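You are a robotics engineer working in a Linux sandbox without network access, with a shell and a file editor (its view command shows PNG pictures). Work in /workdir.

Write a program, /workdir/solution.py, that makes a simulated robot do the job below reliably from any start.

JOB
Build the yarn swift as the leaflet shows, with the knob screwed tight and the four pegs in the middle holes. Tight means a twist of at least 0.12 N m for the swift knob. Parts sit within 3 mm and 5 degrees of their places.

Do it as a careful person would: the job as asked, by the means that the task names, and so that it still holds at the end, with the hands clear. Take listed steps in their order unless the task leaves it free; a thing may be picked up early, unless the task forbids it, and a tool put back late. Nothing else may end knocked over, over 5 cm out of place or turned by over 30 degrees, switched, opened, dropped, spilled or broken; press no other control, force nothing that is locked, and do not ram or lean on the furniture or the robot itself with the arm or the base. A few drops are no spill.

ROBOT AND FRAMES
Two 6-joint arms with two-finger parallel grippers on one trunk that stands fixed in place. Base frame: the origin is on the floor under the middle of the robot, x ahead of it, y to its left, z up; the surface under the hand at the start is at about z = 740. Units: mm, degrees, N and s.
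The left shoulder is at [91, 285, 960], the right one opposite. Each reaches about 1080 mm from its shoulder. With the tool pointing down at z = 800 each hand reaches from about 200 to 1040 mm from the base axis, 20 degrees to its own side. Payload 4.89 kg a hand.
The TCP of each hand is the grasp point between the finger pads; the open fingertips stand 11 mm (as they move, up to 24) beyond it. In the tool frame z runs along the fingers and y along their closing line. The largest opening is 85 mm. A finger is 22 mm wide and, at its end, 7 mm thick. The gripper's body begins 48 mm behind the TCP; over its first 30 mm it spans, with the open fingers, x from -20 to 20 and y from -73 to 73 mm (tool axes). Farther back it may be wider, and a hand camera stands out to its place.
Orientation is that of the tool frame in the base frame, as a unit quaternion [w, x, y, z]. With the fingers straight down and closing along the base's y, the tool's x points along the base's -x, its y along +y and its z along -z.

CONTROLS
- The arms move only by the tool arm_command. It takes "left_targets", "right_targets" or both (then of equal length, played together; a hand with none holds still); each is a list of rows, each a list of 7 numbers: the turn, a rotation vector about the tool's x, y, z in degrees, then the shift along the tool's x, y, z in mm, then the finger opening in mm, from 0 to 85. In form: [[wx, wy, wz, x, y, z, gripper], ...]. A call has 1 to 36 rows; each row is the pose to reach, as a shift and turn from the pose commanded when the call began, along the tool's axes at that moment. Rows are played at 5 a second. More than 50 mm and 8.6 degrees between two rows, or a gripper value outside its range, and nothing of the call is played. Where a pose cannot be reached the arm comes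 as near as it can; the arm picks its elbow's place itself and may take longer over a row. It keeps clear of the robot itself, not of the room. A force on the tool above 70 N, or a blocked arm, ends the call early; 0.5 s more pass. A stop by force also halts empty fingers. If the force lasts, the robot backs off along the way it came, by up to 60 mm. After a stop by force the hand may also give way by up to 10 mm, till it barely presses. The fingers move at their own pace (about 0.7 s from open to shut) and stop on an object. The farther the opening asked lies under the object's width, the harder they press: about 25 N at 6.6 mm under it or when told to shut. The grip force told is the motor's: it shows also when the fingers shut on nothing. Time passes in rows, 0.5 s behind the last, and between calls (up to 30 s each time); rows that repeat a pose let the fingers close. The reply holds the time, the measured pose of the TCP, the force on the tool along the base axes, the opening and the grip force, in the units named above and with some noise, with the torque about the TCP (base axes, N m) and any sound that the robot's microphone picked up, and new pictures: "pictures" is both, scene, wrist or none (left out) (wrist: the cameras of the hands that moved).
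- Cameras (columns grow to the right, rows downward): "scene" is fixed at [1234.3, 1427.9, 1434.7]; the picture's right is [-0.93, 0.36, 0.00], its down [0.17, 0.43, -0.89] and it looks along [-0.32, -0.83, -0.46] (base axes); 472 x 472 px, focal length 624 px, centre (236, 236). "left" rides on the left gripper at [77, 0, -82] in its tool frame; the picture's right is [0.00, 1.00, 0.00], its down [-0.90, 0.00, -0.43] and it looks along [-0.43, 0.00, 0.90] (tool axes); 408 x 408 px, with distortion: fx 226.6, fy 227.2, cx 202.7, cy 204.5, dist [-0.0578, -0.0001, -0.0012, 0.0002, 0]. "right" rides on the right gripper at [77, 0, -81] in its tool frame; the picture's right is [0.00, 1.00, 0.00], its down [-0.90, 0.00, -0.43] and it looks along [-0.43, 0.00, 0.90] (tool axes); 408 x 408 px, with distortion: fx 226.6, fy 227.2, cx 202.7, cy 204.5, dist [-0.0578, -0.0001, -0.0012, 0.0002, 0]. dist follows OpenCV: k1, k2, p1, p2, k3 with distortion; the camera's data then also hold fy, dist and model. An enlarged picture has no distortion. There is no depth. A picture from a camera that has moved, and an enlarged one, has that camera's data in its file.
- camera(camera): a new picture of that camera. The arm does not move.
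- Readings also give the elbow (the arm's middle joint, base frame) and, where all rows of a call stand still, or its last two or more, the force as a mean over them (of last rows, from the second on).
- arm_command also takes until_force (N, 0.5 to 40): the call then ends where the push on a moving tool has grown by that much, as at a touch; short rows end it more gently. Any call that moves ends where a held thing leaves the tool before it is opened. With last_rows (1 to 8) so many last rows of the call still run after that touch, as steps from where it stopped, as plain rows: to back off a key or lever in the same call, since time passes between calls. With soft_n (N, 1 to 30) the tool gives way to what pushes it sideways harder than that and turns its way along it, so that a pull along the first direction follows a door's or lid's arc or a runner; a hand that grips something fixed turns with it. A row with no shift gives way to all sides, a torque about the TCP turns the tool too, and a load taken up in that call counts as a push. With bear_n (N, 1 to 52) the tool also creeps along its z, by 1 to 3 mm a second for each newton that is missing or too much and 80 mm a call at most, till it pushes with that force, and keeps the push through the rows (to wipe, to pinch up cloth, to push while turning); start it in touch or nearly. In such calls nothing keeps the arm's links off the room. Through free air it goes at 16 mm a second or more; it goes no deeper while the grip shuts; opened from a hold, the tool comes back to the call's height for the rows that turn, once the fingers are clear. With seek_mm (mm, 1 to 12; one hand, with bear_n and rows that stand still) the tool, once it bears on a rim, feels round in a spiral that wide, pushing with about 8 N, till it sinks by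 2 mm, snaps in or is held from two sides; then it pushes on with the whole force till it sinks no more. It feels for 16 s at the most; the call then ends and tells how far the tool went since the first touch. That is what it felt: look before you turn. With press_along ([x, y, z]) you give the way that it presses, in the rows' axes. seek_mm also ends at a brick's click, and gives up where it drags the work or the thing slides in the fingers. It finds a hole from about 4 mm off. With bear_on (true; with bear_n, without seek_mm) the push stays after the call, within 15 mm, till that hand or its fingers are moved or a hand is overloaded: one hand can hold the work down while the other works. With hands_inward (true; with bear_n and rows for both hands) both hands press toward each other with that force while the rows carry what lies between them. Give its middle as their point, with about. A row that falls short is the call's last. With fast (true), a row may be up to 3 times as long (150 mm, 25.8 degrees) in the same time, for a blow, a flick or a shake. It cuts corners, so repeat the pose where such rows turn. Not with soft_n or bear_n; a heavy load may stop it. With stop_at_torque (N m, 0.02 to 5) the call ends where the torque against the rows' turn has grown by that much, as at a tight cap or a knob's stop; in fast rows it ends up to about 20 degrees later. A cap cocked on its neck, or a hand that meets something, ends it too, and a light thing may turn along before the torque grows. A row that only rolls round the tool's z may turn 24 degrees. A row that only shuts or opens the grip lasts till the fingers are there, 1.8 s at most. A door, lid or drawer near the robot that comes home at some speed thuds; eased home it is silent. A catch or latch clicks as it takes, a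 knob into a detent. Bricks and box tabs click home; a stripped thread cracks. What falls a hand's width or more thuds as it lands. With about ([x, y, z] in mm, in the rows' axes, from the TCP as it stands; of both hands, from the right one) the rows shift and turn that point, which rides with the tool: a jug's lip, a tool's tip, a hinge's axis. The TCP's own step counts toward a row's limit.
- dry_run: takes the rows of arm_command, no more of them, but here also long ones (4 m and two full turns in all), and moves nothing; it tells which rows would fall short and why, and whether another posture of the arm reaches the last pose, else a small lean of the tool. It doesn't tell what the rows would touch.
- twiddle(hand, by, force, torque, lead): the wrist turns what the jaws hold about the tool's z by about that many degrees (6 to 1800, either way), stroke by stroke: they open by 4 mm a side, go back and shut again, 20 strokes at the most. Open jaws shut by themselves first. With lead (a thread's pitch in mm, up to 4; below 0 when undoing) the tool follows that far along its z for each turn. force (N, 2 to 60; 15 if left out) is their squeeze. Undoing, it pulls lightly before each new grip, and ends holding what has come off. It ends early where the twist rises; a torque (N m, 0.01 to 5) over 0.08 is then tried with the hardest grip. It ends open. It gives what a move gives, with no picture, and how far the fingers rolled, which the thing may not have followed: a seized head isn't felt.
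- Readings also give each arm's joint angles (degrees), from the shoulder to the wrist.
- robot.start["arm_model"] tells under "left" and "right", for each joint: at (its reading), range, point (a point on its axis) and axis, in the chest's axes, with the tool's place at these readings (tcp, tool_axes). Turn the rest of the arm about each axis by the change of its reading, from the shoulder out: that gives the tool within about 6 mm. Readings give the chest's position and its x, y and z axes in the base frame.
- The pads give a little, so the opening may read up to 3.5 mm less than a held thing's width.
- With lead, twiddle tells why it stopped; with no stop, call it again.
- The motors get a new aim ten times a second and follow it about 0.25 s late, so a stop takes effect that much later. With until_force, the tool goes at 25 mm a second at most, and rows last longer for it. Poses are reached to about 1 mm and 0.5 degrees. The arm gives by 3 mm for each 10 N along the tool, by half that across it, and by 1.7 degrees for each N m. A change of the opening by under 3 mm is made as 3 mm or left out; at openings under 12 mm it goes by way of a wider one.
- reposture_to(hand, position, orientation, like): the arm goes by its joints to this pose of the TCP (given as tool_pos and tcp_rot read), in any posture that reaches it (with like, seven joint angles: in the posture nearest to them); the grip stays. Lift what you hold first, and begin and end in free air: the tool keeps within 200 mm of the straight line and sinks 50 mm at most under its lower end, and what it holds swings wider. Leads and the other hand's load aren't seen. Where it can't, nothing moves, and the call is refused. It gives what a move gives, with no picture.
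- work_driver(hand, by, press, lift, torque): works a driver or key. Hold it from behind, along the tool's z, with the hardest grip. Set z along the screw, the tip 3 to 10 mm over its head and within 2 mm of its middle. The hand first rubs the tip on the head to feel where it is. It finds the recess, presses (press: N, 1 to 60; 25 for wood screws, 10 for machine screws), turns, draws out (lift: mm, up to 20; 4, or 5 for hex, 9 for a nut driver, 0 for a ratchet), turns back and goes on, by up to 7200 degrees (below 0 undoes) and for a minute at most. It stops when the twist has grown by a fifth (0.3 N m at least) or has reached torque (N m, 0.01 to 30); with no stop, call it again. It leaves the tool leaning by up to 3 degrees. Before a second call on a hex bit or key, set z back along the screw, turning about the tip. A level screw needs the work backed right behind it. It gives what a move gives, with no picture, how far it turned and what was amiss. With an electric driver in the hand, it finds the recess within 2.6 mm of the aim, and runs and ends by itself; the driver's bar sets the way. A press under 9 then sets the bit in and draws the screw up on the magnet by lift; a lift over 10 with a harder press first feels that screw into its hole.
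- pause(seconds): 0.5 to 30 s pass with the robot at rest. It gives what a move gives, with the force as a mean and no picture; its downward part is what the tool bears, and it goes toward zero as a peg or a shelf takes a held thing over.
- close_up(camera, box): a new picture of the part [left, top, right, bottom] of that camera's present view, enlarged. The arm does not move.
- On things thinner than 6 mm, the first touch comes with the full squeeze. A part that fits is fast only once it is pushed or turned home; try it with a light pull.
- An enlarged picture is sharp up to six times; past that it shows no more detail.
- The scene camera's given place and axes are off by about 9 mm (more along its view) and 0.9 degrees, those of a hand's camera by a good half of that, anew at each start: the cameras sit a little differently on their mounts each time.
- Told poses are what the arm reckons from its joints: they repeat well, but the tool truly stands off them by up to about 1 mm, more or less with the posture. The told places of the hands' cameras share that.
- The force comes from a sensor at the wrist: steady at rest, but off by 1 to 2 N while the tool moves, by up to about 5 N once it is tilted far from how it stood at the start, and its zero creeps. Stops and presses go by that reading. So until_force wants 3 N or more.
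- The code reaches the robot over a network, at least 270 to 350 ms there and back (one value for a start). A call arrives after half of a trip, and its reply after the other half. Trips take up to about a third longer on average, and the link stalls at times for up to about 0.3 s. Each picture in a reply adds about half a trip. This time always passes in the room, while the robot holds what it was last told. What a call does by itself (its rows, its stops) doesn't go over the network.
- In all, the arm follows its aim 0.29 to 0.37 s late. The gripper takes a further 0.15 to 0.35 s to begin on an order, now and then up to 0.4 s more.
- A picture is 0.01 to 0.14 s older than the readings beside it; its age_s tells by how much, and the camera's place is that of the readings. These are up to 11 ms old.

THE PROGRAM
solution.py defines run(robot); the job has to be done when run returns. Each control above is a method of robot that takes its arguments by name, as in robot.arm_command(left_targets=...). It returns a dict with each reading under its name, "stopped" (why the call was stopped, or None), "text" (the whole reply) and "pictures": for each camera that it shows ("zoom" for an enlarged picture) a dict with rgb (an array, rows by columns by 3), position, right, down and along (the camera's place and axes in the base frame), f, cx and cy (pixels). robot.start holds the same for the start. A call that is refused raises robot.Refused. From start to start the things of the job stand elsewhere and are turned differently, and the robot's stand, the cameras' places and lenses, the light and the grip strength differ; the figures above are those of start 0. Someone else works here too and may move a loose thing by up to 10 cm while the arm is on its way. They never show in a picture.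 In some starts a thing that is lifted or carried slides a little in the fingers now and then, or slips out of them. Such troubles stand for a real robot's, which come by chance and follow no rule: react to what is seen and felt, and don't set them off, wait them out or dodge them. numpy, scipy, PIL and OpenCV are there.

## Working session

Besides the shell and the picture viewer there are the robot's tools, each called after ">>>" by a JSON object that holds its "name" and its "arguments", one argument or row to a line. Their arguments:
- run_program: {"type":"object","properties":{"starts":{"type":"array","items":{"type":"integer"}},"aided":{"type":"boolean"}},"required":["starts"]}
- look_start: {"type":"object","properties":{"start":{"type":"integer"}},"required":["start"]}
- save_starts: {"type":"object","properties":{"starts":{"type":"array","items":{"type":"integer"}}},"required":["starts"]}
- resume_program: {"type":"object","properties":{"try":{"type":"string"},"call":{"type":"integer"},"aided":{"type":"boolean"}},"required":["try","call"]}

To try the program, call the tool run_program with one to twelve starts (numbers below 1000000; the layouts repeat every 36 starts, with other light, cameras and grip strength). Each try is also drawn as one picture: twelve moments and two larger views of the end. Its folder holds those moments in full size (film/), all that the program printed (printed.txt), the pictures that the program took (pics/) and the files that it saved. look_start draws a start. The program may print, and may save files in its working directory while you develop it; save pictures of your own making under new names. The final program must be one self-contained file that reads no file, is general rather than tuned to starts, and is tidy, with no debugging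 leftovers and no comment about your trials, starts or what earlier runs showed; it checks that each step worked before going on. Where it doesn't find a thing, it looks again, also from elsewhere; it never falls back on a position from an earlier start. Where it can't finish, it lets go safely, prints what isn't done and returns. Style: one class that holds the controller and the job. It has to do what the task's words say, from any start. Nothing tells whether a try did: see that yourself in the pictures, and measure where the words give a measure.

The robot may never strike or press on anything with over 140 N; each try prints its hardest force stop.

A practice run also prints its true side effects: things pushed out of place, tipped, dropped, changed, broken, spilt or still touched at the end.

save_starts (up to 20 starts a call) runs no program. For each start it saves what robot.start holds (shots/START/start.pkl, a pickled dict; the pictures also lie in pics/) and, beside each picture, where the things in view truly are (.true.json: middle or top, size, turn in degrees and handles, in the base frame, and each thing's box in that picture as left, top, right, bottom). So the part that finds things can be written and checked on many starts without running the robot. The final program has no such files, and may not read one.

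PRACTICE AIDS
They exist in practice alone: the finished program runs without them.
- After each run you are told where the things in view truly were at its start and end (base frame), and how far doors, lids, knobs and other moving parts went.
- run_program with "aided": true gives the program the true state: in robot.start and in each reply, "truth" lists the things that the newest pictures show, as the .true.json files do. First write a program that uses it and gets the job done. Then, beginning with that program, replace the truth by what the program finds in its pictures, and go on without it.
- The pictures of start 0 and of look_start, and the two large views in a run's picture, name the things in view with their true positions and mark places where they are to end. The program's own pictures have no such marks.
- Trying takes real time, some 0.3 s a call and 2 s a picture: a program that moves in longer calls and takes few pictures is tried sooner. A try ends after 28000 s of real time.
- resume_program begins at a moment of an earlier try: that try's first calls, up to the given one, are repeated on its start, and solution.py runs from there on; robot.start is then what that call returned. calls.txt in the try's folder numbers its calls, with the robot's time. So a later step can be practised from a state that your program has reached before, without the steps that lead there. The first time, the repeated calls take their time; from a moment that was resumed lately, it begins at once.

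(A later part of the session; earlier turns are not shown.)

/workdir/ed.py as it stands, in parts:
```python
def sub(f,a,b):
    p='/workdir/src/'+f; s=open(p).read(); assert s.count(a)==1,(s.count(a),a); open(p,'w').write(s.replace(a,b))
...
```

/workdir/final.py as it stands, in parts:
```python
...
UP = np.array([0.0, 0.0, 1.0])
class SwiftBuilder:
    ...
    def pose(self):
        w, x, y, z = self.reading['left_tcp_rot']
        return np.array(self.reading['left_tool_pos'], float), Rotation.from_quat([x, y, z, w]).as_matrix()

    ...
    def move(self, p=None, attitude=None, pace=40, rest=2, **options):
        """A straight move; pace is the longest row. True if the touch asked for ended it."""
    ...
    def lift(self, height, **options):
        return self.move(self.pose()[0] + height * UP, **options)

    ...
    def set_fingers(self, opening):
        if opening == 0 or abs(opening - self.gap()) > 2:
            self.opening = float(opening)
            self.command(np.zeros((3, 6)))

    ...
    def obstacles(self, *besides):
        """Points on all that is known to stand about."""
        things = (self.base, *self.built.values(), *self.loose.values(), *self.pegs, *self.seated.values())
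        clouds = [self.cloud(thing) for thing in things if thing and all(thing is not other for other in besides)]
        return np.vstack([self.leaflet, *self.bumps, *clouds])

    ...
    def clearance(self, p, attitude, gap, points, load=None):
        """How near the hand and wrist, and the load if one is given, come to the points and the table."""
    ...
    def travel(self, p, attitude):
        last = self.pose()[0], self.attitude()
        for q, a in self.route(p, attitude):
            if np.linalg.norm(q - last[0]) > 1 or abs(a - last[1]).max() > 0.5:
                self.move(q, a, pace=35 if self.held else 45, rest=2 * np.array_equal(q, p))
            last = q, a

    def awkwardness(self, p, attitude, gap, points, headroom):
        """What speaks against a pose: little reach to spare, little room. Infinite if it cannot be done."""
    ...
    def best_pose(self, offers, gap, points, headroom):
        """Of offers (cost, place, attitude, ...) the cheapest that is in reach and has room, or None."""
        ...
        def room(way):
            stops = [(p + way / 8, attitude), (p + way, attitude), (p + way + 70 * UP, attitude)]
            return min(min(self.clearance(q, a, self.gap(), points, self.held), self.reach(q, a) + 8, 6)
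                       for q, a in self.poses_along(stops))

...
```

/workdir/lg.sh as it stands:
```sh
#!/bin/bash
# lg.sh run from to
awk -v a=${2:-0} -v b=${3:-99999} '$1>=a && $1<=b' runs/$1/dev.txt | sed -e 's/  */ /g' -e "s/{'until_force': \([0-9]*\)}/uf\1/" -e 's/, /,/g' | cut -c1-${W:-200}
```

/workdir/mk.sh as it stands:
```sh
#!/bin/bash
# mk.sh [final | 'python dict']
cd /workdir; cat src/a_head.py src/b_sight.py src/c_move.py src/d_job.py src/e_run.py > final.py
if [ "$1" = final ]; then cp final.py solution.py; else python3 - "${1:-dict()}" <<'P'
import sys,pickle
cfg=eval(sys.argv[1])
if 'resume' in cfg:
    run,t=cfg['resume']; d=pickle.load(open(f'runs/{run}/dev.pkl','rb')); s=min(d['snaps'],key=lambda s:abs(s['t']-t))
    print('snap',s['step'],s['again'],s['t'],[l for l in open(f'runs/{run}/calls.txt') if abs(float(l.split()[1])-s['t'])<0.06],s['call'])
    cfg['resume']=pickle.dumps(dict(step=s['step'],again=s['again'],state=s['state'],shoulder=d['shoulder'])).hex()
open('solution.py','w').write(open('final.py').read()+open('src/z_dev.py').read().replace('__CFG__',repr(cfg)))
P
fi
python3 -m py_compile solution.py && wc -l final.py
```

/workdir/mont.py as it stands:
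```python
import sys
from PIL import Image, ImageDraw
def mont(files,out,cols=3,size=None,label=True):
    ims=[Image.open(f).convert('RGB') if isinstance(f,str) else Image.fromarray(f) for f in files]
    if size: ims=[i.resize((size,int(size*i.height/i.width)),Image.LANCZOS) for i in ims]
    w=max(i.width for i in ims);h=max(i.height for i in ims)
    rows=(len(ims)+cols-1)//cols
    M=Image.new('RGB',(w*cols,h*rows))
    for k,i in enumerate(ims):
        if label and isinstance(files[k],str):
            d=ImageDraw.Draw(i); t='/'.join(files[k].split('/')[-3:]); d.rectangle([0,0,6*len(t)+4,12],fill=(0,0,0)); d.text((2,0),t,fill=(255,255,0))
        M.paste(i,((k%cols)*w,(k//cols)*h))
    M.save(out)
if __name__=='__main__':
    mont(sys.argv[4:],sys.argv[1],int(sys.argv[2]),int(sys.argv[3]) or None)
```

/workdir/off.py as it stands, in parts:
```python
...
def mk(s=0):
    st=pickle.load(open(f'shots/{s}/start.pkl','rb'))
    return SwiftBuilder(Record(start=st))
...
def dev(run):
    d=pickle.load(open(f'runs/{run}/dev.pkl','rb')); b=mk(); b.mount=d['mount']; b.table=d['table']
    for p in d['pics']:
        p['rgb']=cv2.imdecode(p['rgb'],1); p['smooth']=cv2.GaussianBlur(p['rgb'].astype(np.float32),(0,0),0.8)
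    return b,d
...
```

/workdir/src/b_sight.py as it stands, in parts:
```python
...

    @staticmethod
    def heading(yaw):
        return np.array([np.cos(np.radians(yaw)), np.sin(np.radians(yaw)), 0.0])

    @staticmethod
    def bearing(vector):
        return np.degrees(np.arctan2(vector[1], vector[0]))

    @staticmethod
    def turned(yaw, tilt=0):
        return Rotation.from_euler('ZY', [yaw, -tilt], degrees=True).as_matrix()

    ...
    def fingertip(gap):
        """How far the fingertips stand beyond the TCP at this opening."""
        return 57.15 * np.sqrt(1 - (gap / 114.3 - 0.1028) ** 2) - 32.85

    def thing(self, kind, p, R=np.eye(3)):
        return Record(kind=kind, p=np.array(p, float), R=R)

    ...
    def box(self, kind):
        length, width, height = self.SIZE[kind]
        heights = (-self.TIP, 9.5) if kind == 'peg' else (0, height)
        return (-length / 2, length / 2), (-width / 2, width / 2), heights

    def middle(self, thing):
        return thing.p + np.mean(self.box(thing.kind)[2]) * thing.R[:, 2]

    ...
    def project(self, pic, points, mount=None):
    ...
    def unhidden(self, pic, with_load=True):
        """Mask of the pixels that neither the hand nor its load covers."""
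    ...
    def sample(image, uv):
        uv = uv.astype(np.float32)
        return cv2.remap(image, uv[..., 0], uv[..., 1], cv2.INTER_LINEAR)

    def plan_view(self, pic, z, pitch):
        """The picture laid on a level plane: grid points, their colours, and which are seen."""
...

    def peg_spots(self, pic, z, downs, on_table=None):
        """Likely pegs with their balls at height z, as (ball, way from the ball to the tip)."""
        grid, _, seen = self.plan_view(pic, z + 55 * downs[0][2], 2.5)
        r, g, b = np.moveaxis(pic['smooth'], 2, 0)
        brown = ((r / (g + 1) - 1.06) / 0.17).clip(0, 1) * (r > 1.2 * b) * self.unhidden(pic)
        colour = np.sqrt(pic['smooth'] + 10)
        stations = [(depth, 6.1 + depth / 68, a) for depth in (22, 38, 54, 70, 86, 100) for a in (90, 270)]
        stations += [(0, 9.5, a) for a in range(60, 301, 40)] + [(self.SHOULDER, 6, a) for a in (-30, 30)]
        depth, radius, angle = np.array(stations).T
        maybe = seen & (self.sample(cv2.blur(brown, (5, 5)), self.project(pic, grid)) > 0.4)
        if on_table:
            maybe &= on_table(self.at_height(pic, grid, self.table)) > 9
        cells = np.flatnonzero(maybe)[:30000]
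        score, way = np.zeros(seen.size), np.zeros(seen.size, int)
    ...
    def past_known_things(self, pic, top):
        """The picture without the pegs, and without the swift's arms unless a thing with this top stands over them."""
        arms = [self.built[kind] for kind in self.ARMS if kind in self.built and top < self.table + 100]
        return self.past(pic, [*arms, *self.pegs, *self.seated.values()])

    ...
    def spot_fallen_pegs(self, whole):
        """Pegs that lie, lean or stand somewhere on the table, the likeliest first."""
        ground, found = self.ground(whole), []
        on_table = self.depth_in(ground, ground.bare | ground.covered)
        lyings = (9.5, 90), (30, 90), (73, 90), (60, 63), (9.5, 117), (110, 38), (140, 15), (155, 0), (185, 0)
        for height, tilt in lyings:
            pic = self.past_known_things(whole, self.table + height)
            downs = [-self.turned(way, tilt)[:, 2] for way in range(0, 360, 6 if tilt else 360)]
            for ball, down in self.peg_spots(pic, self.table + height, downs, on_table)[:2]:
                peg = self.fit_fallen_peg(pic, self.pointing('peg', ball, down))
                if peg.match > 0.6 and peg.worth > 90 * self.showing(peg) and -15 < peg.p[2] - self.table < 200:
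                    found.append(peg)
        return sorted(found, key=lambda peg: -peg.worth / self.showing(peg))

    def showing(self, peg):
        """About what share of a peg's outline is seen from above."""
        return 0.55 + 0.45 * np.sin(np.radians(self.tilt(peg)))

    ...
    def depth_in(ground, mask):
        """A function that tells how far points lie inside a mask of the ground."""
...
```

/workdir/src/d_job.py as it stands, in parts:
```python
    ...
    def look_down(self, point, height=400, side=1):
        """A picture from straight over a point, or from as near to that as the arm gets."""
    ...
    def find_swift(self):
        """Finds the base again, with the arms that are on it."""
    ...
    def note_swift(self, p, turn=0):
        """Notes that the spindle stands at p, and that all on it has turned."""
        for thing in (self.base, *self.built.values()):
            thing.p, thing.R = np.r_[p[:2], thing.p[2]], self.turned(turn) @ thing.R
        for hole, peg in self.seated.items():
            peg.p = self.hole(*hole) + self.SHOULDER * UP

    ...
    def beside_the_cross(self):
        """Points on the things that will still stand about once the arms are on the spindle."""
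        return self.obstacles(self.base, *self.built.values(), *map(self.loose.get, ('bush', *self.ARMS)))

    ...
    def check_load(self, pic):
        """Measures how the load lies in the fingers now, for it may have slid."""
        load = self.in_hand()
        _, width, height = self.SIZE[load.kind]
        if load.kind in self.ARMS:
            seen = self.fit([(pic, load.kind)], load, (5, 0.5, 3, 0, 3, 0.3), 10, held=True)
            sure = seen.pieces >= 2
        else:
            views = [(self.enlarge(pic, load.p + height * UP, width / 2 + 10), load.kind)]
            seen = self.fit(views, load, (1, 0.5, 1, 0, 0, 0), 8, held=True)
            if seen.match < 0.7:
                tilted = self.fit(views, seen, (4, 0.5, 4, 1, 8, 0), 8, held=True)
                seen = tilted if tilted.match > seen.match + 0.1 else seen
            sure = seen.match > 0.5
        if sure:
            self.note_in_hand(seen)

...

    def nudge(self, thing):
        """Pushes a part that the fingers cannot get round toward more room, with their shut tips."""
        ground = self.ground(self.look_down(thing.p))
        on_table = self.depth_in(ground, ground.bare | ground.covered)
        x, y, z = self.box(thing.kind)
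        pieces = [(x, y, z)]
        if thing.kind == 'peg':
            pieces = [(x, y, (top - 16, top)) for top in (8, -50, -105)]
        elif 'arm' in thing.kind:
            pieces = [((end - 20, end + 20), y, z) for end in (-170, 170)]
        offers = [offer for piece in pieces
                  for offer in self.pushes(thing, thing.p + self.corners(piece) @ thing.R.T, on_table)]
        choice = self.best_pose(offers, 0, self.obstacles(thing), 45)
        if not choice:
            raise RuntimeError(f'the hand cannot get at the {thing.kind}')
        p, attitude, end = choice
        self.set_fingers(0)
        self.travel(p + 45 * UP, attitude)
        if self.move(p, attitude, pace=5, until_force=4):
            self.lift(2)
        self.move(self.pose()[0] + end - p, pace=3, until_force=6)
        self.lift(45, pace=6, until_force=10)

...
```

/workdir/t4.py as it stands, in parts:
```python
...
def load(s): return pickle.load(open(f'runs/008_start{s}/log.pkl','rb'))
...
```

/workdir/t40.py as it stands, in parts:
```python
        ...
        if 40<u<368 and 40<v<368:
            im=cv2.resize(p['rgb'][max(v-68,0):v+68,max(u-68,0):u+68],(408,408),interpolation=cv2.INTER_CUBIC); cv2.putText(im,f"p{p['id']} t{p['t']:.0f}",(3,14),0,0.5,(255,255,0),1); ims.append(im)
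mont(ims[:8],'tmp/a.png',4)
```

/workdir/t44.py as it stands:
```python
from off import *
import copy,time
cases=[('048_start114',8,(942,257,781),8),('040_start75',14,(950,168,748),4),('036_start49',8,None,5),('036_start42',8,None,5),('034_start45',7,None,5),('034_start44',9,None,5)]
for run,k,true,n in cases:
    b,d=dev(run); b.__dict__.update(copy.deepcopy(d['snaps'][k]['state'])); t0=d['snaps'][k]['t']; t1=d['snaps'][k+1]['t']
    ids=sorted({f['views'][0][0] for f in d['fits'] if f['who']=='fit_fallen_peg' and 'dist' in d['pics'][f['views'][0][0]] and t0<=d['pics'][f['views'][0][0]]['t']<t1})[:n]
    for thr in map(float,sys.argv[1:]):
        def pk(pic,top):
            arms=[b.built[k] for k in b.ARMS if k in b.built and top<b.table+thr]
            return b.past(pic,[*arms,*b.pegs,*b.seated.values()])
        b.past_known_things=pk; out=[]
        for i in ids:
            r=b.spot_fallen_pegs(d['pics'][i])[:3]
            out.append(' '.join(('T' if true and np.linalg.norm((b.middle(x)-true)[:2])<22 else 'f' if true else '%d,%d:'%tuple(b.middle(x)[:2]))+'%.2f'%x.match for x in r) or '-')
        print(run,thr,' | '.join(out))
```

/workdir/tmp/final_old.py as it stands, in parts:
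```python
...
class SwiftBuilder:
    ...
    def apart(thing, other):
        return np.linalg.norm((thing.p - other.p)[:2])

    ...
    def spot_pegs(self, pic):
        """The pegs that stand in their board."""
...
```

View /workdir/tmp/a.png

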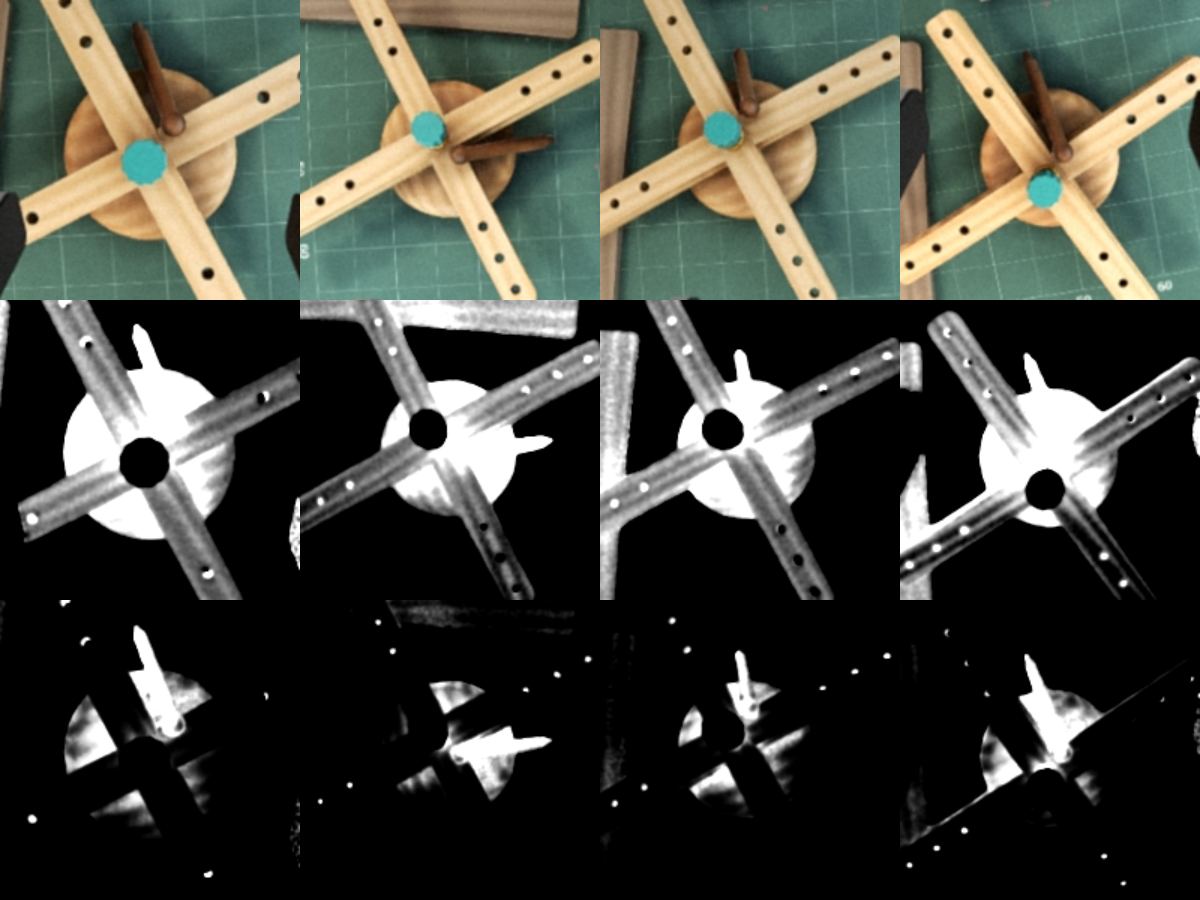

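```bash
cd /workdir && export OMP_NUM_THREADS=1 OPENBLAS_NUM_THREADS=1 && cp final.py tmp/final_old.py && cat > p2.py <<'E'
from ed import *
sub('b_sight.py','''    def peg_spots(self, pic, z, downs, on_table=None):
        """Likely pegs with their balls at height z, as (ball, way from the ball to the tip)."""
        grid, _, seen = self.plan_view(pic, z + 55 * downs[0][2], 2.5)
        r, g, b = np.moveaxis(pic['smooth'], 2, 0)
        brown = ((r / (g + 1) - 1.06) / 0.17).clip(0, 1) * (r > 1.2 * b) * self.unhidden(pic)
''','''    @staticmethod
    def dark_wood(pic):
        """For each pixel, from 0 to 1: how much it looks like a peg, redder and darker than the other wood."""
        r, g, b = np.moveaxis(pic['smooth'], 2, 0)
        return ((r / (g + 1) - 1.14) / 0.2).clip(0, 1) * ((195 - g) / 70).clip(0, 1) * (r > 1.2 * b)

    def peg_spots(self, pic, z, downs, on_table=None):
        """Likely pegs with their balls at height z, as (ball, way from the ball to the tip)."""
        grid, _, seen = self.plan_view(pic, z + 55 * downs[0][2], 2.5)
        brown = self.dark_wood(pic) * self.unhidden(pic)
''')
sub('b_sight.py','top < self.table + 100]','top < self.table + 55]')
sub('b_sight.py',"if peg.match > 0.6 and peg.worth > 90 * self.showing(peg) and -15 < peg.p[2] - self.table < 200:\n                    found.append(peg)",
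"""axis = self.project(pic, peg.p - np.outer(np.arange(0, self.SHOULDER, 5), peg.R[:, 2]))
                brown = self.sample(self.dark_wood(pic), axis[None]).mean() > 0.6
                if brown and peg.match > 0.6 and peg.worth > 70 * self.showing(peg):
                    found += [peg] * bool(-15 < peg.p[2] - self.table < 200)""")
sub('d_job.py',"seen = tilted if tilted.match > seen.match + 0.1 else seen","seen = tilted if tilted.match > max(seen.match + 0.1, 0.78) else seen")
E
python3 p2.py && ./mk.sh && time python3 t44.py 55
```

```text
2055 final.py
048_start114 55.0 - | T0.71 T0.71 | T0.63 | - | T0.81 T0.63 | - | - | f0.71
040_start75 55.0 T0.63 | - | f0.78 | T0.72 T0.65 T0.64
036_start49 55.0 812,360:0.73 815,356:0.74 | 807,349:0.68 807,344:0.60 | 808,353:0.63 806,362:0.65 | 804,362:0.71 778,374:0.70 | 812,353:0.77 811,354:0.75 814,335:0.63
036_start42 55.0 - | - | - | 497,277:0.66 | -
034_start45 55.0 802,405:1.00 | - | 792,379:0.69 | 809,406:0.92 790,407:0.61 847,404:0.67 | 780,428:1.00 787,412:0.73
034_start44 55.0 - | - | - | - | -
real	1m4.163s
user	1m2.061s
sys	0m2.210s
```

```bash
cd /workdir && export OMP_NUM_THREADS=1 OPENBLAS_NUM_THREADS=1 && cat > t47.py <<'E'
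from off import *
import glob,copy,collections
O={}; exec(open('tmp/final_old.py').read(),O); seen=set(); tot=collections.Counter()
for f in sorted(glob.glob('runs/04[0178]*/dev.pkl'))[::-1]:
    run=f.split('/')[1]; s=run.split('start')[1]
    if s in seen: continue
    d=pickle.load(open(f,'rb')); sn=[x for x in d['snaps'] if x['step']>=6 and not x['again']]
    if len(sn)<4: continue
    seen.add(s); b=mk(); o=O['SwiftBuilder'](b.robot); row=[]
    for x in sn[:4]:
        p=next(q for q in d['pics'] if q['t']>=x['t']+.1 and 'overviews' in q['who']); p=dict(p); p['rgb']=cv2.imdecode(p['rgb'],1); p['smooth']=cv2.GaussianBlur(p['rgb'].astype(np.float32),(0,0),0.8)
        n=[]
        for z in (o,b):
            z.__dict__.update(copy.deepcopy(x['state'])); n.append(len([q for q in z.spot_pegs(p) if z.apart(q,z.base)>160]))
        row.append(tuple(n)); tot['old']+=n[0]; tot['new']+=n[1]; tot['true']+=10-x['step']
    if any(a!=c for a,c in row): print(run,row)
print(len(seen),tot)
E
python3 t47.py; cat > t48.py <<'E'
from off import *
ims=[]
for run,k in (('036_start42',8),('034_start44',9)):
    b,d=dev(run); t0=d['snaps'][k]['t']; t1=d['snaps'][k+1]['t']
    ps=[p for p in d['pics'] if 'overviews' in p['who'] and t0<=p['t']<t1]
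    ims+=[ps[i]['rgb'] for i in (0,3,5,7)]
mont(ims,'tmp/a.png',4)
E
python3 t48.py
```

```text
047_start91 [(4, 3), (3, 3), (2, 1), (1, 1)]
047_start90 [(4, 4), (3, 3), (2, 2), (1, 0)]
047_start89 [(4, 3), (3, 2), (2, 2), (1, 0)]
047_start87 [(4, 2), (3, 3), (2, 1), (1, 0)]
047_start86 [(4, 4), (3, 3), (2, 1), (1, 1)]
047_start84 [(4, 2), (3, 1), (2, 1), (1, 0)]
041_start76 [(4, 4), (3, 3), (2, 1), (1, 1)]
041_start10 [(4, 3), (3, 3), (2, 1), (1, 0)]
21 Counter({'true': 210, 'old': 197, 'new': 176})
```

View /workdir/tmp/a.png

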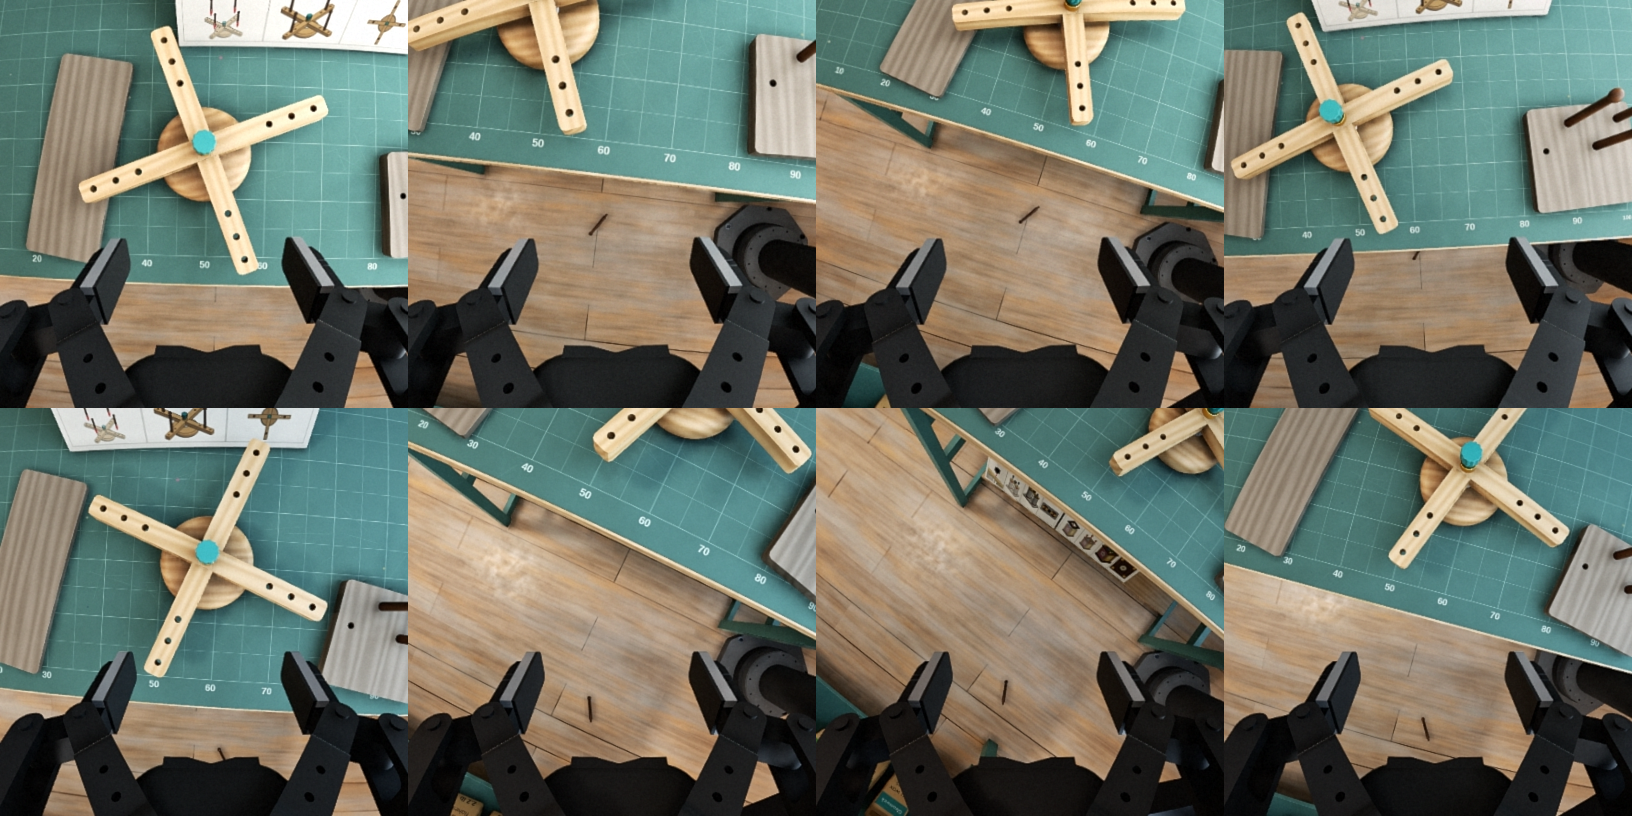

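```bash
cd /workdir && export OMP_NUM_THREADS=1 OPENBLAS_NUM_THREADS=1 && python3 - <<'E'
from ed import *
sub('b_sight.py',"((r / (g + 1) - 1.14) / 0.2).clip(0, 1) * ((195 - g) / 70).clip(0, 1) * (r > 1.2 * b)","((r / (g + 1) - 1.06) / 0.17).clip(0, 1) * ((205 - g) / 50).clip(0, 1) * (r > 1.2 * b)")
E
./mk.sh; sed -i "s/,('036_start42',8,None,5),('034_start45',7,None,5),('034_start44',9,None,5)/,('034_start45',7,None,5)/" t44.py; python3 t47.py; python3 t44.py 55
```

```text
2055 final.py
21 Counter({'true': 210, 'old': 197, 'new': 197})
048_start114 55.0 f0.62 | f0.75 T0.71 f0.63 | - | f0.64 f0.64 | T0.81 | - | - | f0.71
040_start75 55.0 T0.64 | f0.72 f0.63 | T0.63 f0.69 | T0.76 T0.69 T0.63
036_start49 55.0 814,357:0.75 812,360:0.73 | 818,354:0.68 | 808,353:0.63 806,362:0.65 797,385:0.69 | 804,362:0.71 785,366:0.68 778,370:0.69 | 812,353:0.77 810,355:0.77 809,358:0.68
034_start45 55.0 788,407:0.86 802,406:1.00 | 790,409:0.81 796,426:1.00 | 792,378:0.67 | 809,406:0.92 790,407:0.61 824,485:0.81 | 788,410:0.75
```

```bash
cd /workdir && export OMP_NUM_THREADS=1 OPENBLAS_NUM_THREADS=1 && cat > p3.py <<'E'
from ed import *
sub('d_job.py','''    def nudge(self, thing):
        """Pushes a part that the fingers cannot get round toward more room, with their shut tips."""
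        ground = self.ground(self.look_down(thing.p))
''','''    def turn_cross(self, thing):
        """Pushes the swift's arms round till a thing lies midway between them. False if that is no help."""
        hub = self.built.get('lower arm')
        if not hub or self.apart(thing, hub) > 250:
            return False
        period = 90 if 'upper arm' in self.built else 180
        turn = self.bearing(hub.R.T @ (self.middle(thing) - hub.p)) % period - period / 2
        offers, around = [], self.beside_the_cross()

        def swung(p, attitude, angle):
            return hub.p + self.turned(angle) @ (p - hub.p), np.add(attitude, (angle, 0, 0))

        for spoke, far, yaw in itertools.product(range(0, 360, period), (170, 120, 85), range(0, 360, 30)):
            p = hub.p + hub.R @ self.turned(spoke) @ [far, -np.copysign(32, turn), 6 + self.fingertip(0)]
            cost = sum(self.awkwardness(*swung(p, (yaw, 0, 0), k * turn), 0, around, 45) for k in (0.5, 1))
            offers.append((cost - far / 20, p, (yaw, 0, 0)))
        choice = abs(turn) > 12 and self.best_pose(offers, 0, self.obstacles(), 45)
        if not choice:
            return False
        self.reach_in(*choice)
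        for angle in np.linspace(0, turn + np.copysign(3, turn), int(abs(turn) / 12) + 2)[1:]:
            if self.move(*swung(*choice, angle), pace=3, until_force=6):
                break
        self.lift(45, pace=6, until_force=10)
        self.note_swift(hub.p, angle)
        self.find_swift()
        return True

    def reach_in(self, p, attitude):
        """Brings the shut fingertips down to a pose, or till they touch."""
        self.set_fingers(0)
        self.travel(p + 45 * UP, attitude)
        if self.move(p, attitude, pace=5, until_force=4):
            self.lift(2)

    def nudge(self, thing):
        """Makes room round a part that the fingers cannot get at: turns the swift, or pushes the part."""
        if self.turn_cross(thing):
            return
        ground = self.ground(self.look_down(thing.p))
''')
sub('d_job.py','''        p, attitude, end = choice
        self.set_fingers(0)
        self.travel(p + 45 * UP, attitude)
        if self.move(p, attitude, pace=5, until_force=4):
            self.lift(2)
        self.move(self.pose()[0] + end - p''','''        p, attitude, end = choice
        self.reach_in(p, attitude)
        self.move(self.pose()[0] + end - p''')
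E
python3 p3.py; grep -n '!!!!!\|FAULT' runs/048_start112/dev.txt | head -4; ./mk.sh "dict(resume=('048_start112', 400), last=5)"
```

```text
25:  69.9 !!!!! RuntimeError('the bush is no longer where it was')
192: 386.8 FAULT drop knob [767. 252. 901.]
195: 391.2 !!!!! RuntimeError('the knob has left the fingers')
239: 514.9 !!!!! RuntimeError('the hand cannot get at the knob')
snap 5 True 393.3 ['206 393.3 s arm_command\n'] 206
2089 final.py
```

>>> {"name": "resume_program", "arguments": {
  "try": "048_start112",
  "call": 206
}}

```text
start 112: the program ran to its end; ended at 839 s after 217 calls; force stops 0; side effects: none; picture: runs/049_start112/film.png
truly, at the start (base frame, mm): swift base middle [833.0, 256.0, 780.0], turned -124.0 degrees; nylon bush middle [581.0, 199.0, 767.0], turned -145.0 degrees; swift arm middle [1109.0, 540.0, 758.0], turned -36.0 degrees; swift arm middle [1069.0, 485.0, 758.0], turned -36.0 degrees; brass collar middle [527.0, 161.0, 764.0], turned -145.0 degrees; swift peg middle [627.0, 146.0, 810.0], turned -145.0 degrees; swift peg middle [616.0, 82.0, 810.0], turned -145.0 degrees; swift peg middle [552.0, 93.0, 810.0], turned -145.0 degrees; swift peg middle [541.0, 29.0, 810.0], turned -145.0 degrees; swift knob middle [478.0, 126.0, 771.0], turned -145.0 degrees; swift peg board middle [562.0, 118.0, 750.0], turned -145.0 degrees
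truly, at the end (base frame, mm): swift base middle [833.0, 256.0, 780.0], turned -124.0 degrees; nylon bush middle [833.0, 256.0, 779.0], turned -178.0 degrees; swift arm middle [833.0, 256.0, 795.0], turned -93.0 degrees; swift arm middle [833.0, 256.0, 795.0], turned 178.0 degrees; brass collar middle [833.0, 256.0, 808.0], turned 133.0 degrees; swift peg middle [627.0, 146.0, 810.0], turned -145.0 degrees; swift peg middle [616.0, 82.0, 810.0], turned -145.0 degrees; swift peg middle [552.0, 93.0, 810.0], turned -145.0 degrees; swift peg middle [541.0, 29.0, 810.0], turned -145.0 degrees; swift knob middle [770.0, 323.0, 754.0], turned -18.0 degrees; swift peg board middle [562.0, 118.0, 750.0], turned -145.0 degrees
knob screwed tight: the fingers met something beside the knob
knob screwed tight: the hand cannot get at the knob
knob screwed tight: the hand cannot get at the knob
knob screwed tight: the hand cannot get at the knob
knob screwed tight: the hand cannot get at the knob
knob screwed tight: the hand cannot get at the knob
knob screwed tight: the hand cannot get at the knob
knob screwed tight: the hand cannot get at the knob
not done: knob screwed tight; peg 1 in a middle hole; peg 2 in a middle hole; peg 3 in a middle hole; peg 4 in a middle hole
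```

```bash
cd /workdir && export OMP_NUM_THREADS=1 OPENBLAS_NUM_THREADS=1 && W=150 ./lg.sh 049_start112 393 620 | grep -v 'travel<look_down\|fit#.*find_disc' | head -48; cat > t49.py <<'E'
from off import *
b,d=dev(sys.argv[1]); ps=[p for p in d['pics'] if sys.argv[2] in p['who'] and ('dist' not in p)==(len(sys.argv)>3)]
ims=[]
for p in ps[:: max(len(ps)//8,1)][:8]:
    im=cv2.resize(p['rgb'],(400,400)); cv2.putText(im,f"p{p['id']} t{p['t']:.0f}",(3,14),0,0.5,(255,255,0),1); ims.append(im)
mont(ims,'tmp/a.png',4)
E
python3 t49.py 049_start112 measure_fallen z
```

```text
 393.3 ===== knob screwed tight
 397.9 cmd set_fingers<look_down<overviews [758.5,338.3,1014.4] [133. 0. 25.] g 85.2 F [-0.4,-0.7,0.7] 
 401.3 cmd travel<go_over_spindle<screw_knob [832.5,255.7,895.1] [144. 0. 0.] g 85.2 F [-0.9,0.0,-0.2] 
 403.4 cmd set_fingers<height_on_spindle<screw_knob [832.5,255.9,895.3] [145. 0. 0.] g 60.5 F [-0.8,0.1,-0.2] 
 403.4 fit#2 fit_built_arms [(1,'arm')] m1.00 n5 [833.2 256.2 786.3] d [-0.4 -0.3 -0.5] [ 0. 0. -0.]
 403.4 fit#3 fit_built_arms [(1,'arm')] m1.00 n6 [833. 256.2 786. ] d [-0.2 0.2 -0.9] [0. 0. 0.]
 403.4 fit#4 check_spindle [(2,'spindle')] m0.98 n1 [833.4 256.2 740.9] d [0.4 0.1 0. ] [0. 0. 0.]
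 403.4 fit#5 height_on_spindle [(3,'knob')] m0.35 n0 [833.3 256.1 799.7] d [ -0. -0.1 -14.2] [0. 0. 0.]
 409.6 cmd set_fingers<look_down<overviews [699.1,327.3,964.5] [132. -0. 25.] g 85.2 F [-0.4,-1.1,0.9] 
 437.0 fit#82 measure_fallen [(7,'fallen knob'),(9,'fallen knob')] m0.46 n1 [745.6 247.3 752.5] d [-6.5 -0.1 -0.7] [ 0.4 0.3 -0. ]
 440.8 fit#83 measure_fallen [(7,'fallen knob'),(11,'fallen knob')] m0.81 n2 [745.6 247. 754.4] d [-4.6 -0.2 -0.4] [ 0.2 -0.3 0. ]
 447.4 cmd set_fingers<reach_in<nudge [669.1,333.0,1033.9] [132. 0. 25.] g 0.0 F [-1.1,-0.8,0.6] 
 452.6 cmd travel<reach_in<nudge [732.7,221.3,863.2] [ 14. 0. -15.] g 0.0 F [-0.6,-0.3,0.1] 
 454.1 cmd travel<reach_in<nudge [740.9,208.2,842.9] [ 0. 0. -20.] g 0.0 F [-1.1,-0.5,-0.1] 
 455.6 cmd travel<reach_in<nudge [741.5,207.1,812.4] [ -0. -0. -20.] g 0.0 F [-0.9,-0.6,0.2] 
 458.9 cmd reach_in<nudge<right_disc [741.6,206.9,767.2] [ -0. -0. -20.] g 0.0 F [-0.5,-0.6,0.4] uf4 
 464.2 cmd nudge<right_disc<fetch_disc [731.4,260.1,769.0] [ -0. 0. -20.] g 0.0 F [-0.7,-1.9,1.4] uf6 
 467.5 cmd nudge<right_disc<fetch_disc [731.6,260.7,813.1] [ -0. 0. -20.] g 0.0 F [-1.0,-0.8,-0.3] uf10 
 477.1 cmd set_fingers<look_down<overviews [678.1,322.3,963.7] [132. 0. 25.] g 85.2 F [-0.9,-0.9,0.5] 
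 484.1 fit#120 measure_fallen [(14,'fallen knob'),(16,'fallen knob')] m0.84 n2 [748.1 293.1 747.3] d [-2.6 0. -1.4] [ 1.1 0.7 -0. ]
 488.4 cmd set_fingers<reach_in<turn_cross [768.3,325.9,924.3] [133. -0. 25.] g 0.0 F [-0.6,-0.6,0.4] 
 492.5 cmd travel<reach_in<turn_cross [676.0,329.1,861.7] [60. -0. 0.] g 0.0 F [-0.6,-0.3,-0.2] 
 495.8 cmd reach_in<turn_cross<nudge [676.2,328.9,816.7] [60. 0. -0.] g 0.0 F [-1.0,-0.2,-0.1] uf4 
 499.5 cmd turn_cross<nudge<right_disc [691.7,354.8,817.5] [50. 0. 0.] g 0.0 F [-0.7,-0.2,-0.8] uf6 
 503.2 cmd turn_cross<nudge<right_disc [711.0,378.7,816.7] [40. -0. 0.] g 0.0 F [-1.0,-0.4,-0.5] uf6 
 506.9 cmd turn_cross<nudge<right_disc [734.9,397.9,817.0] [29. 0. -0.] g 0.0 F [-1.3,-0.3,-0.4] uf6 
 510.1 cmd turn_cross<nudge<right_disc [734.8,397.9,861.6] [29. 0. -0.] g 0.0 F [-0.9,0.4,-1.0] uf10 
 517.4 cmd set_fingers<look_down<overviews [756.9,338.0,1014.4] [133. 0. 25.] g 85.2 F [-0.1,-0.8,0.2] 
 527.1 fit#159 measure_fallen [(19,'fallen knob'),(21,'fallen knob')] m0.83 n2 [748. 292.9 746.8] d [-3.9 -0.2 -1.9] [ 2.3 2.7 -0. ]
 534.1 cmd set_fingers<reach_in<nudge [665.6,373.9,1034.4] [135. 0. 25.] g 0.0 F [-0.3,-1.0,0.3] 
 536.4 cmd travel<reach_in<nudge [733.3,255.0,838.5] [150. 0. 20.] g 0.0 F [-0.7,-0.3,0.2] 
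 538.0 cmd travel<reach_in<nudge [732.2,255.3,807.6] [150. -0. 20.] g 0.0 F [-0.5,-0.7,0.3] 
 541.0 cmd reach_in<nudge<right_disc [733.2,255.1,766.4] [150. 0. 20.] g 0.0 F [-0.2,-0.8,0.9] uf4 TOUCH 
 542.5 cmd reach_in<nudge<right_disc [733.4,254.9,768.4] [150. 0. 20.] g 0.0 F [-0.2,-0.8,0.2] 
 548.0 cmd nudge<right_disc<fetch_disc [743.2,312.2,768.8] [150. 0. 20.] g 0.0 F [-1.1,-2.2,2.9] uf6 
 551.3 cmd nudge<right_disc<fetch_disc [743.7,313.0,813.0] [150. 0. 20.] g 0.0 F [-0.2,-0.8,-0.4] uf10 
 556.1 cmd set_fingers<look_down<overviews [675.9,363.7,964.3] [135. -0. 25.] g 85.2 F [-0.1,-1.0,0.0] 
 562.8 fit#196 measure_fallen [(24,'fallen knob'),(26,'fallen knob')] m0.83 n2 [777. 329.7 745.8] d [0.9 0.3 0.9] [-0. 0.2 -0. ]
 566.8 cmd set_fingers<reach_in<turn_cross [767.7,325.3,923.9] [133. 0. 25.] g 0.0 F [-0.9,-0.5,1.0] 
 571.7 cmd travel<reach_in<turn_cross [728.3,394.1,861.9] [30. -0. 0.] g 0.0 F [-0.7,0.0,-0.3] 
 575.2 cmd reach_in<turn_cross<nudge [728.6,394.2,816.7] [30. -0. -0.] g 0.0 F [-0.4,-0.4,0.0] uf4 
 578.9 cmd turn_cross<nudge<right_disc [756.0,410.2,817.1] [19. 0. -0.] g 0.0 F [-0.9,0.0,-0.4] uf6 
 582.6 cmd turn_cross<nudge<right_disc [785.0,422.0,817.3] [9. 0. 0.] g 0.0 F [-0.9,-0.2,-0.2] uf6 
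 586.3 cmd turn_cross<nudge<right_disc [816.0,428.4,816.4] [-1. -0. 0.] g 0.0 F [-1.0,-0.2,-0.3] uf6 
 589.5 cmd turn_cross<nudge<right_disc [815.8,428.5,860.9] [-1. -0. 0.] g 0.0 F [-1.0,0.1,-1.2] uf10 
 597.4 cmd set_fingers<look_down<overviews [757.2,338.3,1014.1] [133. -0. 25.] g 85.2 F [0.0,-0.5,0.6] 
 607.0 fit#234 measure_fallen [(29,'fallen knob'),(31,'fallen knob')] m0.82 n2 [776.5 330.1 746.7] d [ 1. -0.1 0.5] [-2.7 0.5 -0. ]
 616.9 cmd set_fingers<take_from_side<right_disc [653.0,221.1,1033.8] [122. -0. 25.] g 46.5 F [-0.7,-0.4,0.9] 
```

View /workdir/tmp/a.png

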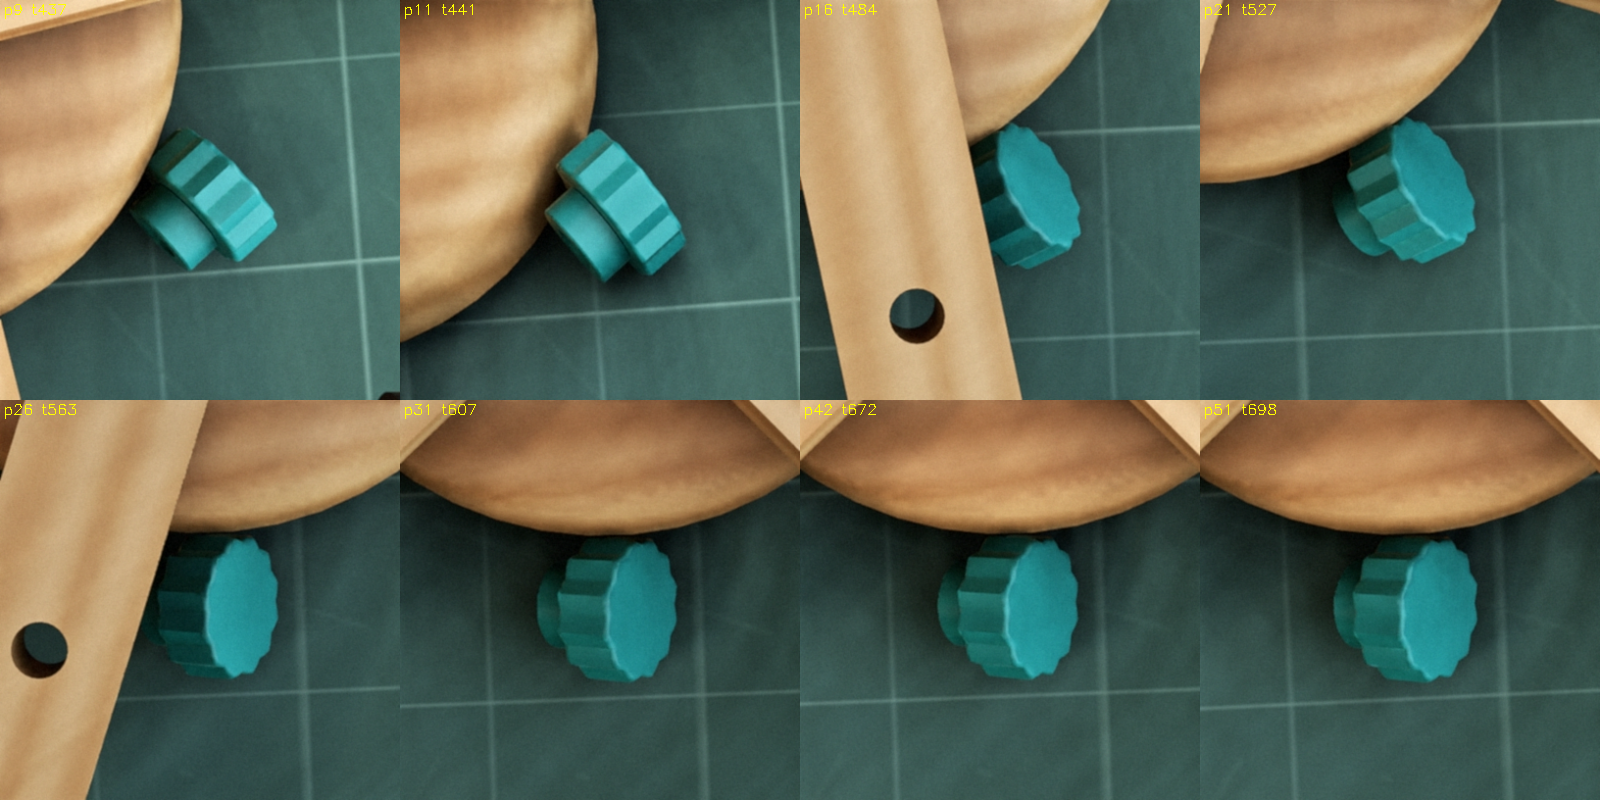

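```bash
cd /workdir && export OMP_NUM_THREADS=1 OPENBLAS_NUM_THREADS=1 && cat > p4.py <<'E'
from ed import *
sub('d_job.py','''    def reach_in(self, p, attitude):
        """Brings the shut fingertips down to a pose, or till they touch."""
        self.set_fingers(0)
''','''    def drag(self, disc, on_table):
        """Pinches a bush, collar or knob, however it lies, and draws it toward more room. False if it cannot."""
        others, gap, offers = self.obstacles(disc), self.SIZE[disc.kind][1] + 14, []
        p = self.middle(disc) + (self.fingertip(gap) - min(self.SIZE[disc.kind][2] / 2, 7) + 2) * UP
        for yaw, way in itertools.product(range(0, 360, 10), range(0, 360, 30)):
            end = p + 45 * self.heading(way)
            rooms = [self.clearance(q, (yaw, 0, 0), gap, others) for q in np.linspace(p, end, 4)[1:]]
            if min(rooms) > 3 and on_table(end) > 50:
                offers.append((-np.linalg.norm((others - end)[:, :2], axis=1).min(), p, (yaw, 0, 0), end))
        choice = self.best_pose(offers, gap, others, 45)
        if not choice:
            return False
        self.reach_in(p, choice[1], gap)
        self.set_fingers(0)
        self.move(self.pose()[0] + choice[2] - p + 2 * UP, pace=4, until_force=8)
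        self.set_fingers(gap)
        self.lift(45, pace=6, until_force=10)
        return True

    def reach_in(self, p, attitude, gap=0):
        """Brings the fingertips down to a pose, or till they touch."""
        self.set_fingers(gap)
''')
sub('d_job.py','''        on_table = self.depth_in(ground, ground.bare | ground.covered)
        x, y, z = self.box(thing.kind)
        pieces = [(x, y, z)]
        if thing.kind == 'peg':
            pieces = [(x, y, (top - 16, top)) for top in (8, -50, -105)]
        elif 'arm' in thing.kind:
            pieces = [((end - 20, end + 20), y, z) for end in (-170, 170)]
''','''        on_table = self.depth_in(ground, ground.bare | ground.covered)
        x, y, z = self.box(thing.kind)
        pieces = [(x, y, z)]
        if thing.kind == 'peg':
            pieces = [(x, y, (top - 16, top)) for top in (8, -50, -105)]
        elif 'arm' in thing.kind:
            pieces = [((end - 20, end + 20), y, z) for end in (-170, 170)]
        elif self.drag(thing, on_table):
            return
''')
sub('d_job.py','turns the swift, or pushes the part.','turns the swift, or shifts the part.')
E
python3 p4.py; ./mk.sh "dict(resume=('048_start112', 400), last=5)"
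```

```text
snap 5 True 393.3 ['206 393.3 s arm_command\n'] 206
2110 final.py
```

>>> {"name": "resume_program", "arguments": {
  "try": "048_start112",
  "call": 206
}}

```text
start 112: the program ran to its end; ended at 810 s after 137 calls; force stops 0; side effects: none; picture: runs/050_start112/film.png
truly, at the start (base frame, mm): swift base middle [833.0, 256.0, 780.0], turned -124.0 degrees; nylon bush middle [581.0, 199.0, 767.0], turned -145.0 degrees; swift arm middle [1109.0, 540.0, 758.0], turned -36.0 degrees; swift arm middle [1069.0, 485.0, 758.0], turned -36.0 degrees; brass collar middle [527.0, 161.0, 764.0], turned -145.0 degrees; swift peg middle [627.0, 146.0, 810.0], turned -145.0 degrees; swift peg middle [616.0, 82.0, 810.0], turned -145.0 degrees; swift peg middle [552.0, 93.0, 810.0], turned -145.0 degrees; swift peg middle [541.0, 29.0, 810.0], turned -145.0 degrees; swift knob middle [478.0, 126.0, 771.0], turned -145.0 degrees; swift peg board middle [562.0, 118.0, 750.0], turned -145.0 degrees
truly, at the end (base frame, mm): swift base middle [832.0, 256.0, 780.0], turned -137.0 degrees; nylon bush middle [832.0, 255.0, 779.0], turned -160.0 degrees; swift arm middle [832.0, 256.0, 795.0], turned -44.0 degrees; swift arm middle [832.0, 256.0, 795.0], turned -133.0 degrees; brass collar middle [832.0, 256.0, 808.0], turned -180.0 degrees; swift peg middle [627.0, 146.0, 810.0], turned -145.0 degrees; swift peg middle [616.0, 82.0, 810.0], turned -145.0 degrees; swift peg middle [552.0, 93.0, 810.0], turned -145.0 degrees; swift peg middle [541.0, 29.0, 810.0], turned -145.0 degrees; swift knob middle [832.0, 256.0, 825.0], turned -33.0 degrees; swift peg board middle [562.0, 118.0, 750.0], turned -145.0 degrees
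The swift is built.
```

```bash
cd /workdir && ./mk.sh "dict(resume=('048_start114', 650), last=6)"
```

```text
snap 6 True 650.2 ['250 650.2 s arm_command\n'] 250
2110 final.py
```

>>> {"name": "resume_program", "arguments": {
  "try": "048_start114",
  "call": 250
}}

```text
start 114: the program ran to its end; ended at 1019 s after 102 calls; force stops 0; side effects: none; picture: runs/051_start114/film.png
truly, at the start (base frame, mm): swift base middle [899.0, 272.0, 780.0], turned -104.0 degrees; nylon bush middle [557.0, 155.0, 767.0], turned -131.0 degrees; swift arm middle [1074.0, 489.0, 758.0], turned -54.0 degrees; swift arm middle [1018.0, 449.0, 758.0], turned -54.0 degrees; brass collar middle [514.0, 106.0, 764.0], turned -131.0 degrees; swift peg middle [615.0, 115.0, 810.0], turned -131.0 degrees; swift peg middle [618.0, 50.0, 810.0], turned -131.0 degrees; swift peg middle [554.0, 45.0, 810.0], turned -131.0 degrees; swift peg middle [557.0, -19.0, 810.0], turned -131.0 degrees; swift knob middle [474.0, 61.0, 771.0], turned -131.0 degrees; swift peg board middle [558.0, 73.0, 750.0], turned -131.0 degrees
truly, at the end (base frame, mm): swift base middle [900.0, 310.0, 780.0], turned -114.0 degrees; nylon bush middle [900.0, 311.0, 779.0], turned -147.0 degrees; swift arm middle [900.0, 311.0, 795.0], turned -111.0 degrees; swift arm middle [900.0, 311.0, 795.0], turned -21.0 degrees; brass collar middle [900.0, 311.0, 808.0], turned -173.0 degrees; swift peg middle [942.0, 257.0, 781.0], turned -138.0 degrees; swift peg middle [1026.0, 263.0, 853.0], turned 128.0 degrees; swift peg middle [554.0, 45.0, 810.0], turned -131.0 degrees; swift peg middle [557.0, -19.0, 810.0], turned -131.0 degrees; swift knob middle [900.0, 310.0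, 825.0], turned 120.0 degrees; swift peg board middle [558.0, 73.0, 750.0], turned -131.0 degrees
The swift is built.
```

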